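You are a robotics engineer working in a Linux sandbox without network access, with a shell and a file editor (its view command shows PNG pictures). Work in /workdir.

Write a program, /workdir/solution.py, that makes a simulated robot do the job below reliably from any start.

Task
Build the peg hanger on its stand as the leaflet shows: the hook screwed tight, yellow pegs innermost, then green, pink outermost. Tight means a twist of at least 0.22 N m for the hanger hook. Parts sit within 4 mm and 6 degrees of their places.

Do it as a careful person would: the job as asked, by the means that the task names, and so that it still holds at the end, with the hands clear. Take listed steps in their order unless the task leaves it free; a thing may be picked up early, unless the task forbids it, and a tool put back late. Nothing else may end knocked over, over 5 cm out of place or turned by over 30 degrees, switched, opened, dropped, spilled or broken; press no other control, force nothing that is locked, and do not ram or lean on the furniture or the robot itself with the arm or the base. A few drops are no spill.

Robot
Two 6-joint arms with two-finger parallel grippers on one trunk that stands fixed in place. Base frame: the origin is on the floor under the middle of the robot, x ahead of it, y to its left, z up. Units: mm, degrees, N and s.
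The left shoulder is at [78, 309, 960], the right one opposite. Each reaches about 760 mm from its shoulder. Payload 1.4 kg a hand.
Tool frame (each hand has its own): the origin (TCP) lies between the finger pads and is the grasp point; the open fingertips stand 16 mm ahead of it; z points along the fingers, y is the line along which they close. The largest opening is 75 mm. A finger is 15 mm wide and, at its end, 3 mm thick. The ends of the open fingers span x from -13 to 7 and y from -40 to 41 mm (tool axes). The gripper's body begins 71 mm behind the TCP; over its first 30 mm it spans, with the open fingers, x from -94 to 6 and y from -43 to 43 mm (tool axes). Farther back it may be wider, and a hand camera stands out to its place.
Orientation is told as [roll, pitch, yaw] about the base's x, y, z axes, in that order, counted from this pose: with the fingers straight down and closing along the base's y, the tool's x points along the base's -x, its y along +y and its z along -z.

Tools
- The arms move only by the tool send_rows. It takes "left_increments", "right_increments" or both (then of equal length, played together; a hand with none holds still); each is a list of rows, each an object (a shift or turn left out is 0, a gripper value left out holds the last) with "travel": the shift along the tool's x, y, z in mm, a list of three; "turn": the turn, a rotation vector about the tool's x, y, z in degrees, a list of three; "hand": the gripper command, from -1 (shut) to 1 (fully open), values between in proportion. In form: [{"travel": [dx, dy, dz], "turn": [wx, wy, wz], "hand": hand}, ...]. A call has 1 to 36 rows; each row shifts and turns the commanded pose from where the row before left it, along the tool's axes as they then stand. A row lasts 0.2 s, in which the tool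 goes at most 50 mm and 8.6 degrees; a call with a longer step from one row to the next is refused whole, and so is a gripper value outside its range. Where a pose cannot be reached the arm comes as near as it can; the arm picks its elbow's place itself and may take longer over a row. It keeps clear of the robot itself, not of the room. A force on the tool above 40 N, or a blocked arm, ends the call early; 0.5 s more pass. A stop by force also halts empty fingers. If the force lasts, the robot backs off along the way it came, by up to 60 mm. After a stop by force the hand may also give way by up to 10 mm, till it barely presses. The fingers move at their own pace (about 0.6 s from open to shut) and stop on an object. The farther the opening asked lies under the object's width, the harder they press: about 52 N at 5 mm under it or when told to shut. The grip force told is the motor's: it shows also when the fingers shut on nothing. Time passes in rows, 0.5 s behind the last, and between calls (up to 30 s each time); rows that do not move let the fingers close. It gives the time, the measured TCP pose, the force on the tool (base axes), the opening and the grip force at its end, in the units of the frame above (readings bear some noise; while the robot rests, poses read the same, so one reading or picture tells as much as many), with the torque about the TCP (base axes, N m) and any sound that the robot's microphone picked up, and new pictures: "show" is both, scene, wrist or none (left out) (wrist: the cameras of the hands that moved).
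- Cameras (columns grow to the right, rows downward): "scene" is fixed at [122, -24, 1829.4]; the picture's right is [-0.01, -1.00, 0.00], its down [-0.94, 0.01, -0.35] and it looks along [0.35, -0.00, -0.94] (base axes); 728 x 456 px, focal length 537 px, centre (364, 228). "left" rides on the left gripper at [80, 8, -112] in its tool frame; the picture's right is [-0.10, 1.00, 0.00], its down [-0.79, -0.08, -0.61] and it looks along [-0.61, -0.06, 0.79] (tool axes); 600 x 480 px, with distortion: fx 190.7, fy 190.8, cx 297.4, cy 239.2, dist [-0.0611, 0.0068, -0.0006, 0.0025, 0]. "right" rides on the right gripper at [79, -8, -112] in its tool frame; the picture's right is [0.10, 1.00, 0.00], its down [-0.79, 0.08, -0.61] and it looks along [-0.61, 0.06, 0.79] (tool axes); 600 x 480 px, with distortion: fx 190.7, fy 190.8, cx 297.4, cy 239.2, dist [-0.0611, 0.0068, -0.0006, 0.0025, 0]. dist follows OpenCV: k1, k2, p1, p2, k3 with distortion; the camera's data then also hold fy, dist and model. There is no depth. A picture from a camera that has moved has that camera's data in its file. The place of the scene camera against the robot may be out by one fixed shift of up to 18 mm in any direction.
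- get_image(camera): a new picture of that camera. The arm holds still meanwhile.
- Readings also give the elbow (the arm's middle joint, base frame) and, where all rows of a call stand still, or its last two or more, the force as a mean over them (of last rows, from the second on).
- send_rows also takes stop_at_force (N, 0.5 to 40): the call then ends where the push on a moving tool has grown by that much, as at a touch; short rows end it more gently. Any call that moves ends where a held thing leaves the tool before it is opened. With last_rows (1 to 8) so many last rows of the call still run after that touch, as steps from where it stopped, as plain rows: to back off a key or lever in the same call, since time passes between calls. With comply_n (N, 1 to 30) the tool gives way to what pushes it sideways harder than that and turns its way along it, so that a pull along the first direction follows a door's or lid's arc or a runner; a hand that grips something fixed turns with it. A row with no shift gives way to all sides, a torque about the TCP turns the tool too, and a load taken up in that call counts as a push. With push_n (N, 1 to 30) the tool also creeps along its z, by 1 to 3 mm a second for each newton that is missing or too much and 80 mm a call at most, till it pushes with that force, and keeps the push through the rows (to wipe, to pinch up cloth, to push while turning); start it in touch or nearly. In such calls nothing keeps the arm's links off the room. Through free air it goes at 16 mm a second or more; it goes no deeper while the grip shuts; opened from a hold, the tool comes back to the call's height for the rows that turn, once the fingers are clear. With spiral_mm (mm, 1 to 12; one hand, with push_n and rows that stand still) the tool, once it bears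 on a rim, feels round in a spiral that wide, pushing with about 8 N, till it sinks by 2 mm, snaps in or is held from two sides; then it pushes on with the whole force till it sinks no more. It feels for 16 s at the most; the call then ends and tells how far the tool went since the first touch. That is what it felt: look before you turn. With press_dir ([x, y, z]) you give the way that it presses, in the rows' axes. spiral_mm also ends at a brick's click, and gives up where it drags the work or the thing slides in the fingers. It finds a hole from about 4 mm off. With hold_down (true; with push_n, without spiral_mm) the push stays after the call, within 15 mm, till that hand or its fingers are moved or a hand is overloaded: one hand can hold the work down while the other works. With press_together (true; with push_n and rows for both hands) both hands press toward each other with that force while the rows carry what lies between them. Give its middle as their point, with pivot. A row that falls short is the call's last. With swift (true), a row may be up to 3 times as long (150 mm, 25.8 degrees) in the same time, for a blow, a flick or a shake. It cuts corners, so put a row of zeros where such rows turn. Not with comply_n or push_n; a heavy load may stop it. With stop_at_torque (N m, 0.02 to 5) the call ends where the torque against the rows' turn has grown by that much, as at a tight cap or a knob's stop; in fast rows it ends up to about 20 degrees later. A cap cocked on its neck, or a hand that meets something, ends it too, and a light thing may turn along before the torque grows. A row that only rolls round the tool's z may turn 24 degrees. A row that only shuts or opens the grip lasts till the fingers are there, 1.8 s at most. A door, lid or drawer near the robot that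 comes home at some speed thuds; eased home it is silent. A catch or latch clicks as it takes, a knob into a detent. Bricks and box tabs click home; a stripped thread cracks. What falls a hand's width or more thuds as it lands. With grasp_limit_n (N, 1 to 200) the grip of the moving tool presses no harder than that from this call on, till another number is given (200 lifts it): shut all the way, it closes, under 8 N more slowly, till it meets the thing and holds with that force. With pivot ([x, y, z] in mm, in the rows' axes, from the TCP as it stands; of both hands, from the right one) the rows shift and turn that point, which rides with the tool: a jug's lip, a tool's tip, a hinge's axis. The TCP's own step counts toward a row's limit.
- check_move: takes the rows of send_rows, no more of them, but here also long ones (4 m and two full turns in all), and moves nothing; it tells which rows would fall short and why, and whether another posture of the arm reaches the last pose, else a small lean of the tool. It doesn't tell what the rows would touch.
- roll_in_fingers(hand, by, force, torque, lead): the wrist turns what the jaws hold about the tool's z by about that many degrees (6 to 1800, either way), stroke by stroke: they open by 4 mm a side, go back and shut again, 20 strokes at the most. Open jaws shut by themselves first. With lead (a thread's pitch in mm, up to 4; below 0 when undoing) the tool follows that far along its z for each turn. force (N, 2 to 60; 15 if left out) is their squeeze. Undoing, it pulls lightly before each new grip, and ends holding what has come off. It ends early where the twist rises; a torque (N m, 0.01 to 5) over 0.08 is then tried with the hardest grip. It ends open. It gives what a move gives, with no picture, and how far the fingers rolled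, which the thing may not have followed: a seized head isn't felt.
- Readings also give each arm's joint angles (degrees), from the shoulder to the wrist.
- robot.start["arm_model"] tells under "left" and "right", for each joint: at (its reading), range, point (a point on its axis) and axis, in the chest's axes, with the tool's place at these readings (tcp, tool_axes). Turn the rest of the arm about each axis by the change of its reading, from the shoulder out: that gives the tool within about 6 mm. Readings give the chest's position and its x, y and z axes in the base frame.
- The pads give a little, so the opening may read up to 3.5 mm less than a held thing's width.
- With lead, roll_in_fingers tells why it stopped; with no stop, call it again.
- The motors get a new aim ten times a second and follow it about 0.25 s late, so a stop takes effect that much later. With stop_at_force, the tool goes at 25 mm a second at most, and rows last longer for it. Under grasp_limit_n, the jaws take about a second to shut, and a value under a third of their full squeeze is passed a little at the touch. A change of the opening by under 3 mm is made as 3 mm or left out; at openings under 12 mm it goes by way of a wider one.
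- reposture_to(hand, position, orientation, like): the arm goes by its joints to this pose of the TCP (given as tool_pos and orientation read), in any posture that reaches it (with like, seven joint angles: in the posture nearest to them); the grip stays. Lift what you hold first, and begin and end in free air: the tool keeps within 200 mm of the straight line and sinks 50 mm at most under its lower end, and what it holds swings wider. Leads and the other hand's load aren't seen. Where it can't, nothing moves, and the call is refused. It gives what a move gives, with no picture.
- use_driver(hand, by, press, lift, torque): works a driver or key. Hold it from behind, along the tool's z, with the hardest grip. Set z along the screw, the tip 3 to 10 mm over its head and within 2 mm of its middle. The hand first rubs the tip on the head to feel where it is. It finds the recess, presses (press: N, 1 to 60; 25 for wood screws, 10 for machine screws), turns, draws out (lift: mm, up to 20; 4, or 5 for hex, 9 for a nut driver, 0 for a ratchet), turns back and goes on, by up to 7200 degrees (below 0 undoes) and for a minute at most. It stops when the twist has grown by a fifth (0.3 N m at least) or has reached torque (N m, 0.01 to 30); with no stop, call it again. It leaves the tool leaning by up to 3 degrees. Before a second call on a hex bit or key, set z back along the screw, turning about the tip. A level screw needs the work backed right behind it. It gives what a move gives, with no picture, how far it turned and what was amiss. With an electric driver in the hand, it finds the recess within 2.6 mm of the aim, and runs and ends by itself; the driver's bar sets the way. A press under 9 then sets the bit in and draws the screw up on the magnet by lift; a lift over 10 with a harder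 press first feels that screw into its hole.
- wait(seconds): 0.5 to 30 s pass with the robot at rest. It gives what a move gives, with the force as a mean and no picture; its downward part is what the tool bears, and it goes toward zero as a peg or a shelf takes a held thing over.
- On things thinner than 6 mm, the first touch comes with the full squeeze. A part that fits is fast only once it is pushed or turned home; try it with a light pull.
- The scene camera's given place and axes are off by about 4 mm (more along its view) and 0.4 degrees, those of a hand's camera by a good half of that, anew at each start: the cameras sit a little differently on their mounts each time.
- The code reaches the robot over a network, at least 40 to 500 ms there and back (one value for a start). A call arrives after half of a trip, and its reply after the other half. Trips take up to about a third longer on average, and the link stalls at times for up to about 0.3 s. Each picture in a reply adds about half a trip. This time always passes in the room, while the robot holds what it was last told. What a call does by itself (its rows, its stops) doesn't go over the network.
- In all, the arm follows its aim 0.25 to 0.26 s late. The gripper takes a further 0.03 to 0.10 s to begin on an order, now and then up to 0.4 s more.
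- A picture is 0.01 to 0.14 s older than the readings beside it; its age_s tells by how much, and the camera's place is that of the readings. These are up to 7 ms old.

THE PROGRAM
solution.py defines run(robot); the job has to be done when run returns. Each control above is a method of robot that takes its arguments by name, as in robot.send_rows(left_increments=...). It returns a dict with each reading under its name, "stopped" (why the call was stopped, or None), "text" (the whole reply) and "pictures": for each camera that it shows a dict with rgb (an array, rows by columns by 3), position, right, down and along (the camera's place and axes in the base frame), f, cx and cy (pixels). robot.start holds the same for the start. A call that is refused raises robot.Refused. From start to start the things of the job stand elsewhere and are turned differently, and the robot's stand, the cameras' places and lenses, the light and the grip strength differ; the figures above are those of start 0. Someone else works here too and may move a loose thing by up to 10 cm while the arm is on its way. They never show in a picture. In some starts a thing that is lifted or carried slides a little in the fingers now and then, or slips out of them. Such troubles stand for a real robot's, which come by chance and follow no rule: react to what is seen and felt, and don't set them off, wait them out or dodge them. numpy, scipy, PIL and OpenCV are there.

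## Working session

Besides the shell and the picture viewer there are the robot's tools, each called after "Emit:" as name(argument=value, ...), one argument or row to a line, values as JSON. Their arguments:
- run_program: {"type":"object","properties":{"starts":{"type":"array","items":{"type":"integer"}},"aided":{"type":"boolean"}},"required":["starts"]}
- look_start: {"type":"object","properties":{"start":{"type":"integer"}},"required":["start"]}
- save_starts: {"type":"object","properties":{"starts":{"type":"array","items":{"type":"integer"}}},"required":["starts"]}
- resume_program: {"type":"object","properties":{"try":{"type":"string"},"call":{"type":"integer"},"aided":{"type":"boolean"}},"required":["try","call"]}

Start 0 reads:
time: 0.0
left_tool_pos: [280.5, 436.7, 996.4]
left_orientation: [1.1, 0.7, 0.3]
left_ft_force: [-0.7, -0.4, -0.4]
left_torque: [0.01, 0.01, 0.01]
left_gripper_width: 75.0
left_grasp_force: 0.1
left_joint angles: [-26.7, 5.7, 0.0, 95.0, 79.5, 91.2, -26.4]
left_elbow: [101.1, 321.1, 1223.0]
right_tool_pos: [241.5, -486.7, 998.1]
right_orientation: [-0.3, -0.2, -0.3]
right_ft_force: [0.6, -0.1, -0.5]
right_torque: [0.02, -0.01, 0.01]
right_gripper_width: 75.0
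right_grasp_force: 0.1
right_joint angles: [-39.6, 4.3, 0.0, 96.0, 79.4, 90.1, -39.3]
right_elbow: [91.0, -325.0, 1223.0]
chest position: [-0.0, -0.1, 960.1]
chest axes: [[1.0, 0.0, 0.0], [0.0, 1.0, 0.0], [0.0, 0.0, 1.0]]
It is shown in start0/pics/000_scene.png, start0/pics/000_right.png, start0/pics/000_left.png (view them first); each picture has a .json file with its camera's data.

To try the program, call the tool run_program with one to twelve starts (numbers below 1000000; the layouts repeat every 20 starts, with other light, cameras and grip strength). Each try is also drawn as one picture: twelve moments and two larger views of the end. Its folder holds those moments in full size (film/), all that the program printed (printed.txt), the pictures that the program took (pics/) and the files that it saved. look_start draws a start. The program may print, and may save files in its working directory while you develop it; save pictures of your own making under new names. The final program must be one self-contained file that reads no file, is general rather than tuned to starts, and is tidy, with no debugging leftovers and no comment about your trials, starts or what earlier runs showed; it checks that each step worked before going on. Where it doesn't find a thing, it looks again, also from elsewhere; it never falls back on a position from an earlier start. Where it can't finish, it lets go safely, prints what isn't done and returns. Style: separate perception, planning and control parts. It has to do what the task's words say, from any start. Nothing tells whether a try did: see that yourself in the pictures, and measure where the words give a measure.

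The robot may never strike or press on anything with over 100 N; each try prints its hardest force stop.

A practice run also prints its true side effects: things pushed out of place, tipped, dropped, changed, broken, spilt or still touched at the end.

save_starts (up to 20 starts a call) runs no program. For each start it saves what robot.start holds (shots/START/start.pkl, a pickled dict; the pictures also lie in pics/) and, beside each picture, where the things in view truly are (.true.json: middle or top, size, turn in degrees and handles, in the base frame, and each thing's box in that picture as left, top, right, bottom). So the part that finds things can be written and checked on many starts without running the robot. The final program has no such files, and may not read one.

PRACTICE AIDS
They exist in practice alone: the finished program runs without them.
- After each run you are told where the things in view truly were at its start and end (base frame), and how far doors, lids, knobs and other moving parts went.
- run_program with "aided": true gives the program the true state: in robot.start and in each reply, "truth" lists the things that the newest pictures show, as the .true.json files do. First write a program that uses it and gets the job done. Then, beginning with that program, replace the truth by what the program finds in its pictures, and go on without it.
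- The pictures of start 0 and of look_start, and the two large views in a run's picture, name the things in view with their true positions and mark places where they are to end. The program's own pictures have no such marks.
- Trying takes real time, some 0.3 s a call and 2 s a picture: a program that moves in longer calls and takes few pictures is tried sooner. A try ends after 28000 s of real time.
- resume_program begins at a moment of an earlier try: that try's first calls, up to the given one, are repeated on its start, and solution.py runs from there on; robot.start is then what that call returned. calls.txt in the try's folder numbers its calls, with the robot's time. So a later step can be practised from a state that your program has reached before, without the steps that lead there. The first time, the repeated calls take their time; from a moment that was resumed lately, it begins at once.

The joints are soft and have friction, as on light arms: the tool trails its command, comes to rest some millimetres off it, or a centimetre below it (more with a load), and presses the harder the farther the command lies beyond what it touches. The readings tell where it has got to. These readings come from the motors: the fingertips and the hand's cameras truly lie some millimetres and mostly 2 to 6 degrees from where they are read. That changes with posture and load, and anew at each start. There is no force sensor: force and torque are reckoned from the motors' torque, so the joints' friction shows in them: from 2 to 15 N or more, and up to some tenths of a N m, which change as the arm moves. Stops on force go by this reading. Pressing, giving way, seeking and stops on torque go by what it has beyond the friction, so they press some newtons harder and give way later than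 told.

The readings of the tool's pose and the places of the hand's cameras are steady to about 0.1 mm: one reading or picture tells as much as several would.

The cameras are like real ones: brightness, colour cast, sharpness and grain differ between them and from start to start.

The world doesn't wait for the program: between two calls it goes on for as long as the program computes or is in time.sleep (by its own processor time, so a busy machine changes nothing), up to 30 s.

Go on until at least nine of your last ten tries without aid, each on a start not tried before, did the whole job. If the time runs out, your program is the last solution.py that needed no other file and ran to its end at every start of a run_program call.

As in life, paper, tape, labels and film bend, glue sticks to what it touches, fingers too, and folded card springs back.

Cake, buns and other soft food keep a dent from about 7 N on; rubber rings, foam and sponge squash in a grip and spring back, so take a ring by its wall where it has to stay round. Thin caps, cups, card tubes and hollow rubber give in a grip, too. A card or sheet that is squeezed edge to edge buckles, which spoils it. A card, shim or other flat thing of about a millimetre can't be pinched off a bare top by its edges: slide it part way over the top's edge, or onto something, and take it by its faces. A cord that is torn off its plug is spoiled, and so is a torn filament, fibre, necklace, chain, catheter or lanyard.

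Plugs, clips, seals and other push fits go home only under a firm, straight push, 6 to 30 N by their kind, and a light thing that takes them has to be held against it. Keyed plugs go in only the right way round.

```bash
cd /workdir; ls -laR . | head -50; cat start0/pics/*.json; nproc; free -g; python3 -V
```

```text
.:
total 16
drwxr-xr-x  4 agent agent 4096 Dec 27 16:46 .
drwxr-xr-x 22 root  root  4096 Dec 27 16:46 ..
drwxr-xr-x  2 agent agent 4096 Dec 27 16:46 pics
drwxr-xr-x  3 agent agent 4096 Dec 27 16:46 start0

./pics:
total 8
drwxr-xr-x 2 agent agent 4096 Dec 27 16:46 .
drwxr-xr-x 4 agent agent 4096 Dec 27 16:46 ..

./start0:
total 12
drwxr-xr-x 3 agent agent 4096 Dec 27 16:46 .
drwxr-xr-x 4 agent agent 4096 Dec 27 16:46 ..
drwxr-xr-x 2 agent agent 4096 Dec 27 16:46 pics

./start0/pics:
total 1128
drwxr-xr-x 2 agent agent   4096 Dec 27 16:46 .
drwxr-xr-x 3 agent agent   4096 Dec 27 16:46 ..
-rw-r--r-- 1 agent agent    276 Jan  1  1970 000_left.json
-rw-r--r-- 1 agent agent 378170 Jan  1  1970 000_left.png
-rw-r--r-- 1 agent agent    276 Jan  1  1970 000_right.json
-rw-r--r-- 1 agent agent 343712 Jan  1  1970 000_right.png
-rw-r--r-- 1 agent agent    192 Jan  1  1970 000_scene.json
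-rw-r--r-- 1 agent agent 408316 Jan  1  1970 000_scene.png
{"position": [202.4, 441.3, 1109.1], "right": [0.0921, 0.9956, 0.0165], "down": [0.7946, -0.0835, 0.6013], "along": [0.6001, -0.0422, -0.7988], "f": 190.7, "cx": 297.4, "cy": 239.2, "fy": 190.8, "dist": [-0.0611, 0.0068, -0.0006, 0.0025, 0], "model": "radial", "age_s": 0.028}{"position": [161.0, -493.6, 1109.3], "right": [-0.0934, 0.9956, -0.0063], "down": [0.7852, 0.0775, 0.6144], "along": [0.6122, 0.0524, -0.789], "f": 190.7, "cx": 297.4, "cy": 239.2, "fy": 190.8, "dist": [-0.0611, 0.0068, -0.0006, 0.0025, 0], "model": "radial", "age_s": 0.027}{"position": [122.0, -24.0, 1829.4], "right": [-0.0081, -1.0, 0.0], "down": [-0.935, 0.0075, -0.3545], "along": [0.3545, -0.0029, -0.935], "f": 536.8, "cx": 364.0, "cy": 228.0, "age_s": 0.095}2
               total        used        free      shared  buff/cache   available
Mem:               3           0           3           0           0           3
Swap:              0           0           0
Python 3.13.15
```

View /workdir/start0/pics/000_scene.png

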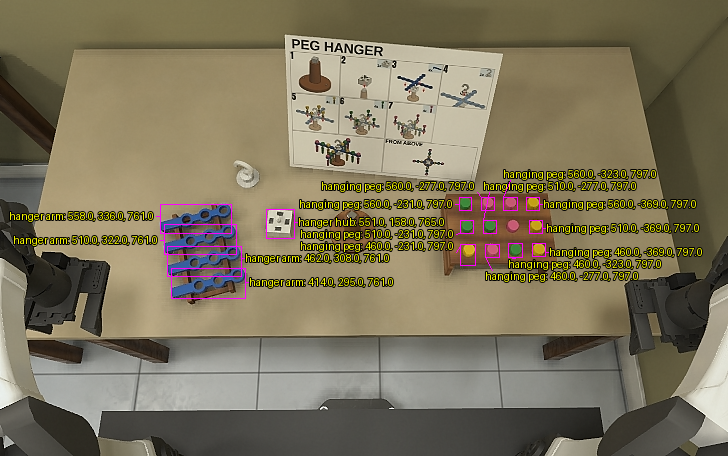

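View /workdir/start0/pics/000_right.png

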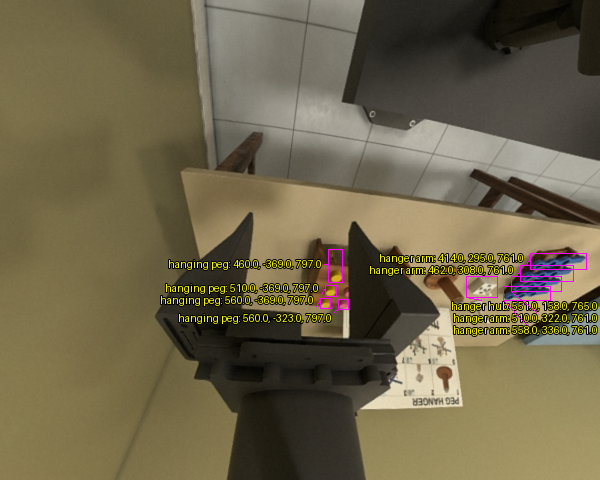

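View /workdir/start0/pics/000_left.png

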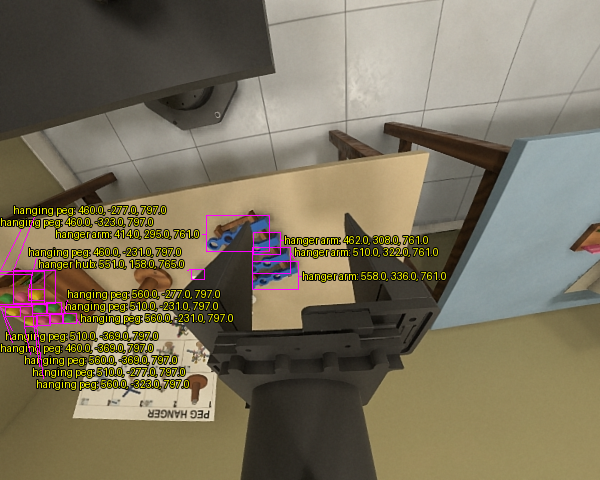

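Emit:
save_starts(
  starts=[0,1,2,3,4,5,6,7,8,9,10,11,12,13,14,15,16,17,18,19],
)

```text
shots/0: start.pkl, pics/000_scene.true.json, pics/000_right.true.json, pics/000_left.true.json
shots/1: start.pkl, pics/000_scene.true.json, pics/000_right.true.json, pics/000_left.true.json
shots/2: start.pkl, pics/000_scene.true.json, pics/000_right.true.json, pics/000_left.true.json
shots/3: start.pkl, pics/000_scene.true.json, pics/000_right.true.json, pics/000_left.true.json
shots/4: start.pkl, pics/000_scene.true.json, pics/000_right.true.json, pics/000_left.true.json
shots/5: start.pkl, pics/000_scene.true.json, pics/000_right.true.json, pics/000_left.true.json
shots/6: start.pkl, pics/000_scene.true.json, pics/000_right.true.json, pics/000_left.true.json
shots/7: start.pkl, pics/000_scene.true.json, pics/000_right.true.json, pics/000_left.true.json
shots/8: start.pkl, pics/000_scene.true.json, pics/000_right.true.json, pics/000_left.true.json
shots/9: start.pkl, pics/000_scene.true.json, pics/000_right.true.json, pics/000_left.true.json
shots/10: start.pkl, pics/000_scene.true.json, pics/000_right.true.json, pics/000_left.true.json
shots/11: start.pkl, pics/000_scene.true.json, pics/000_right.true.json, pics/000_left.true.json
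shots/12: start.pkl, pics/000_scene.true.json, pics/000_right.true.json, pics/000_left.true.json
shots/13: start.pkl, pics/000_scene.true.json, pics/000_right.true.json, pics/000_left.true.json
shots/14: start.pkl, pics/000_scene.true.json, pics/000_right.true.json, pics/000_left.true.json
shots/15: start.pkl, pics/000_scene.true.json, pics/000_right.true.json, pics/000_left.true.json
shots/16: start.pkl, pics/000_scene.true.json, pics/000_right.true.json, pics/000_left.true.json
shots/17: start.pkl, pics/000_scene.true.json, pics/000_right.true.json, pics/000_left.true.json
shots/18: start.pkl, pics/000_scene.true.json, pics/000_right.true.json, pics/000_left.true.json
shots/19: start.pkl, pics/000_scene.true.json, pics/000_right.true.json, pics/000_left.true.json
```

```bash
cd /workdir; ls -R shots/0; cat shots/0/pics/000_scene.true.json; python3 -c "
import pickle
d=pickle.load(open('shots/0/start.pkl','rb'))
for k,v in d.items():
    if k=='pictures':
        for c,p in v.items(): print(c,{a:(b if a!='rgb' else b.shape) for a,b in p.items()})
    else: print(k,repr(v))
"; pip list 2>/dev/null
```

```text
shots/0:
pics
start.pkl

shots/0/pics:
000_left.json
000_left.png
000_left.true.json
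000_right.json
000_right.png
000_right.true.json
000_scene.json
000_scene.png
000_scene.true.json
{"time_s": 0.0, "things": [{"name": "hanger hub", "centre": [551.0, 158.0, 765.0], "size": [52.0, 52.0, 51.0], "yaw": -94.0, "tilt": 0, "foot_top_z": [740.0, 791.0], "box": [266, 209, 294, 238]}, {"name": "hanger arm", "centre": [414.0, 295.0, 761.0], "size": [150.0, 30.0, 30.0], "yaw": -74.0, "tilt": 0, "foot_top_z": [746.0, 776.0], "box": [171, 268, 245, 298]}, {"name": "hanger arm", "centre": [462.0, 308.0, 761.0], "size": [150.0, 30.0, 30.0], "yaw": -74.0, "tilt": 0, "foot_top_z": [746.0, 776.0], "box": [167, 246, 241, 276]}, {"name": "hanger arm", "centre": [510.0, 322.0, 761.0], "size": [150.0, 30.0, 30.0], "yaw": -74.0, "tilt": 0, "foot_top_z": [746.0, 776.0], "box": [164, 224, 236, 254]}, {"name": "hanger arm", "centre": [558.0, 336.0, 761.0], "size": [150.0, 30.0, 30.0], "yaw": -74.0, "tilt": 0, "foot_top_z": [746.0, 776.0], "box": [160, 204, 231, 233]}, {"name": "hanging peg", "centre": [510.0, -369.0, 797.0], "size": [24.0, 24.0, 92.0], "yaw": -90.0, "tilt": 0, "foot_top_z": [751.0, 843.0], "box": [529, 220, 542, 233]}, {"name": "hanging peg", "centre": [460.0, -231.0, 797.0], "size": [24.0, 24.0, 92.0], "yaw": -90.0, "tilt": 0, "foot_top_z": [751.0, 843.0], "box": [460, 244, 475, 265]}, {"name": "hanging peg", "centre": [460.0, -369.0, 797.0], "size": [24.0, 24.0, 92.0], "yaw": -90.0, "tilt": 0, "foot_top_z": [751.0, 843.0], "box": [532, 243, 545, 256]}, {"name": "hanging peg", "centre": [560.0, -369.0, 797.0], "size": [24.0, 24.0, 92.0], "yaw": -90.0, "tilt": 0, "foot_top_z": [751.0, 843.0], "box": [526, 197, 539, 210]}, {"name": "hanging peg", "centre": [460.0, -323.0, 797.0], "size": [24.0, 24.0, 92.0], "yaw": -90.0, "tilt": 0, "foot_top_z": [751.0, 843.0], "box":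 [508, 243, 522, 257]}, {"name": "hanging peg", "centre": [510.0, -277.0, 797.0], "size": [24.0, 24.0, 92.0], "yaw": -90.0, "tilt": 0, "foot_top_z": [751.0, 843.0], "box": [483, 220, 496, 233]}, {"name": "hanging peg", "centre": [560.0, -231.0, 797.0], "size": [24.0, 24.0, 92.0], "yaw": -90.0, "tilt": 0, "foot_top_z": [751.0, 843.0], "box": [459, 197, 471, 210]}, {"name": "hanging peg", "centre": [510.0, -231.0, 797.0], "size": [24.0, 24.0, 92.0], "yaw": -90.0, "tilt": 0, "foot_top_z": [751.0, 843.0], "box": [460, 220, 473, 233]}, {"name": "hanging peg", "centre": [560.0, -277.0, 797.0], "size": [24.0, 24.0, 92.0], "yaw": -90.0, "tilt": 0, "foot_top_z": [751.0, 843.0], "box": [481, 197, 494, 210]}, {"name": "hanging peg", "centre": [560.0, -323.0, 797.0], "size": [24.0, 24.0, 92.0], "yaw": -90.0, "tilt": 0, "foot_top_z": [751.0, 843.0], "box": [503, 197, 517, 210]}, {"name": "hanging peg", "centre": [460.0, -277.0, 797.0], "size": [24.0, 24.0, 92.0], "yaw": -90.0, "tilt": 0, "foot_top_z": [751.0, 843.0], "box": [485, 244, 499, 257]}]}stopped None
text 'time: 0.0\nleft_tool_pos: [280.5, 436.7, 996.4]\nleft_orientation: [1.1, 0.7, 0.3]\nleft_ft_force: [-0.7, -0.4, -0.4]\nleft_torque: [0.01, 0.01, 0.01]\nleft_gripper_width: 75.0\nleft_grasp_force: 0.1\nleft_joint angles: [-26.7, 5.7, 0.0, 95.0, 79.5, 91.2, -26.4]\nleft_elbow: [101.1, 321.1, 1223.0]\nright_tool_pos: [241.5, -486.7, 998.1]\nright_orientation: [-0.3, -0.2, -0.3]\nright_ft_force: [0.6, -0.1, -0.5]\nright_torque: [0.02, -0.01, 0.01]\nright_gripper_width: 75.0\nright_grasp_force: 0.1\nright_joint angles: [-39.6, 4.3, 0.0, 96.0, 79.4, 90.1, -39.3]\nright_elbow: [91.0, -325.0, 1223.0]\nchest position: [-0.0, -0.1, 960.1]\nchest axes: [[1.0, 0.0, 0.0], [0.0, 1.0, 0.0], [0.0, 0.0, 1.0]]'
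time 0.0
left_tool_pos [280.5, 436.7, 996.4]
left_orientation [1.1, 0.7, 0.3]
left_ft_force [-0.7, -0.4, -0.4]
left_torque [0.01, 0.01, 0.01]
left_gripper_width 75.0
left_grasp_force 0.1
left_joint angles [-26.7, 5.7, 0.0, 95.0, 79.5, 91.2, -26.4]
left_elbow [101.1, 321.1, 1223.0]
right_tool_pos [241.5, -486.7, 998.1]
right_orientation [-0.3, -0.2, -0.3]
right_ft_force [0.6, -0.1, -0.5]
right_torque [0.02, -0.01, 0.01]
right_gripper_width 75.0
right_grasp_force 0.1
right_joint angles [-39.6, 4.3, 0.0, 96.0, 79.4, 90.1, -39.3]
right_elbow [91.0, -325.0, 1223.0]
chest position [-0.0, -0.1, 960.1]
chest axes [[1.0, 0.0, 0.0], [0.0, 1.0, 0.0], [0.0, 0.0, 1.0]]
scene {'position': array([ 122. ,  -24. , 1829.4]), 'right': array([-0.0081, -1.    ,  0.    ]), 'down': array([-0.935 ,  0.0075, -0.3545]), 'along': array([ 0.3545, -0.0029, -0.935 ]), 'f': 536.8, 'cx': 364.0, 'cy': 228.0, 'age_s': 0.095, 'rgb': (456, 728, 3)}
right {'position': array([ 161. , -493.6, 1109.3]), 'right': array([-0.0934,  0.9956, -0.0063]), 'down': array([0.7852, 0.0775, 0.6144]), 'along': array([ 0.6122,  0.0524, -0.789 ]), 'f': 190.7, 'cx': 297.4, 'cy': 239.2, 'fy': 190.8, 'dist': array([-0.0611,  0.0068, -0.0006,  0.0025,  0.    ]), 'model': 'radial', 'age_s': 0.027, 'rgb': (480, 600, 3)}
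left {'position': array([ 202.4,  441.3, 1109.1]), 'right': array([0.0921, 0.9956, 0.0165]), 'down': array([ 0.7946, -0.0835,  0.6013]), 'along': array([ 0.6001, -0.0422, -0.7988]), 'f': 190.7, 'cx': 297.4, 'cy': 239.2, 'fy': 190.8, 'dist': array([-0.0611,  0.0068, -0.0006,  0.0025,  0.    ]), 'model': 'radial', 'age_s': 0.028, 'rgb': (480, 600, 3)}
arm_model {'left': {'at': [-26.67, 5.73, 0.0, 94.95, 79.47, 91.25, -26.39], 'range': [[-148.0, 173.0], [-88.0, 118.0], [0.0, 0.0], [2.0, 175.0], [-88.0, 88.0], [2.0, 178.0], [-118.0, 118.0]], 'point': [[60.0, 300.0, -40.9], [77.9, 309.0, 0.0], [77.9, 309.0, 0.0], [101.4, 320.8, 262.7], [326.5, 433.8, 276.3], [361.6, 451.5, 202.2], [325.9, 434.4, 167.0]], 'axis': [[0.0, 0.0, -1.0], [-0.4488, 0.8936, 0.0], [0.0, 0.0, 0.0], [-0.4488, 0.8936, 0.0], [-0.4488, 0.8936, 0.0], [0.8936, 0.4488, -0.0026], [0.0121, -0.0183, 0.9998]], 'slides': [False, False, False, False, False, False, False], 'tcp': [280.3, 436.6, 36.5], 'tool_axes': [[-0.9999, -0.0049, 0.012], [-0.0047, 0.9998, 0.0184], [-0.0121, 0.0183, -0.9998]]}, 'right': {'at': [-39.58, 4.31, 0.0, 96.0, 79.36, 90.15, -39.31], 'range': [[-148.0, 173.0], [-88.0, 118.0], [0.0, 0.0], [2.0, 175.0], [-88.0, 88.0], [2.0, 178.0], [-118.0, 118.0]], 'point': [[60.0, -300.0, -40.9], [75.4, -312.7, 0.0], [75.4, -312.7, 0.0], [90.7, -325.4, 263.3], [284.8, -485.8, 278.5], [315.5, -511.2, 204.7], [285.2, -486.3, 169.2]], 'axis': [[0.0, 0.0, 1.0], [0.6371, 0.7707, 0.0], [0.0, 0.0, 0.0], [0.6371, 0.7707, 0.0], [0.6371, 0.7707, 0.0], [-0.7707, 0.6371, -0.0059], [0.0029, -0.0057, -1.0]], 'slides': [False, False, False, False, False, False, False], 'tcp': [241.6, -486.8, 38.0], 'tool_axes': [[-1.0, 0.0047, -0.003], [0.0047, 1.0, -0.0057], [0.0029, -0.0057, -1.0]]}}
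```

View /workdir/shots/0/pics/000_scene.png

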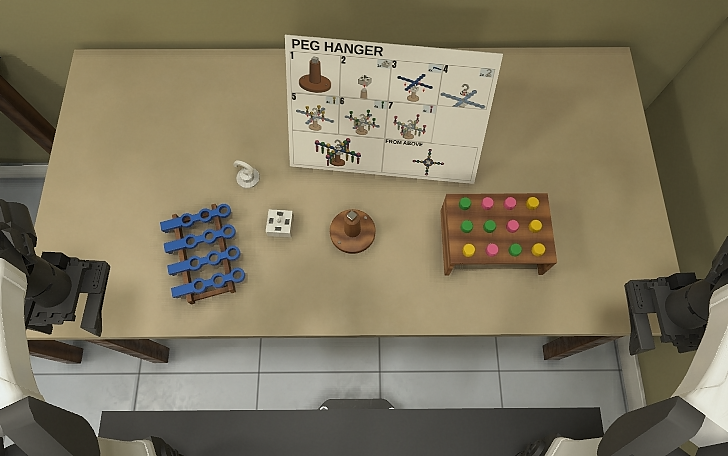

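```bash
cd /workdir; mkdir -p v; python3 -c "
from PIL import Image
im=Image.open('shots/0/pics/000_scene.png')
im.crop((275,25,515,190)).resize((1440,990),Image.LANCZOS).save('v/a.png')
im.crop((150,145,400,315)).resize((1500,1020),Image.LANCZOS).save('v/b.png')
for k in range(4):
    W=Image.new('RGB',(728*2,340*3))
    for i in range(6):
        s=k*6+i
        if s<20: W.paste(Image.open(f'shots/{s}/pics/000_scene.png').crop((0,10,728,350)),((i%2)*728,(i//2)*340))
    W.save(f'v/m{k}.png')
"; python3 -m pip list 2>/dev/null; python3 -c "import cv2,scipy,numpy;print(cv2.__version__,scipy.__version__,numpy.__version__)"
```

```text
4.12.0 1.16.1 2.3.5
```

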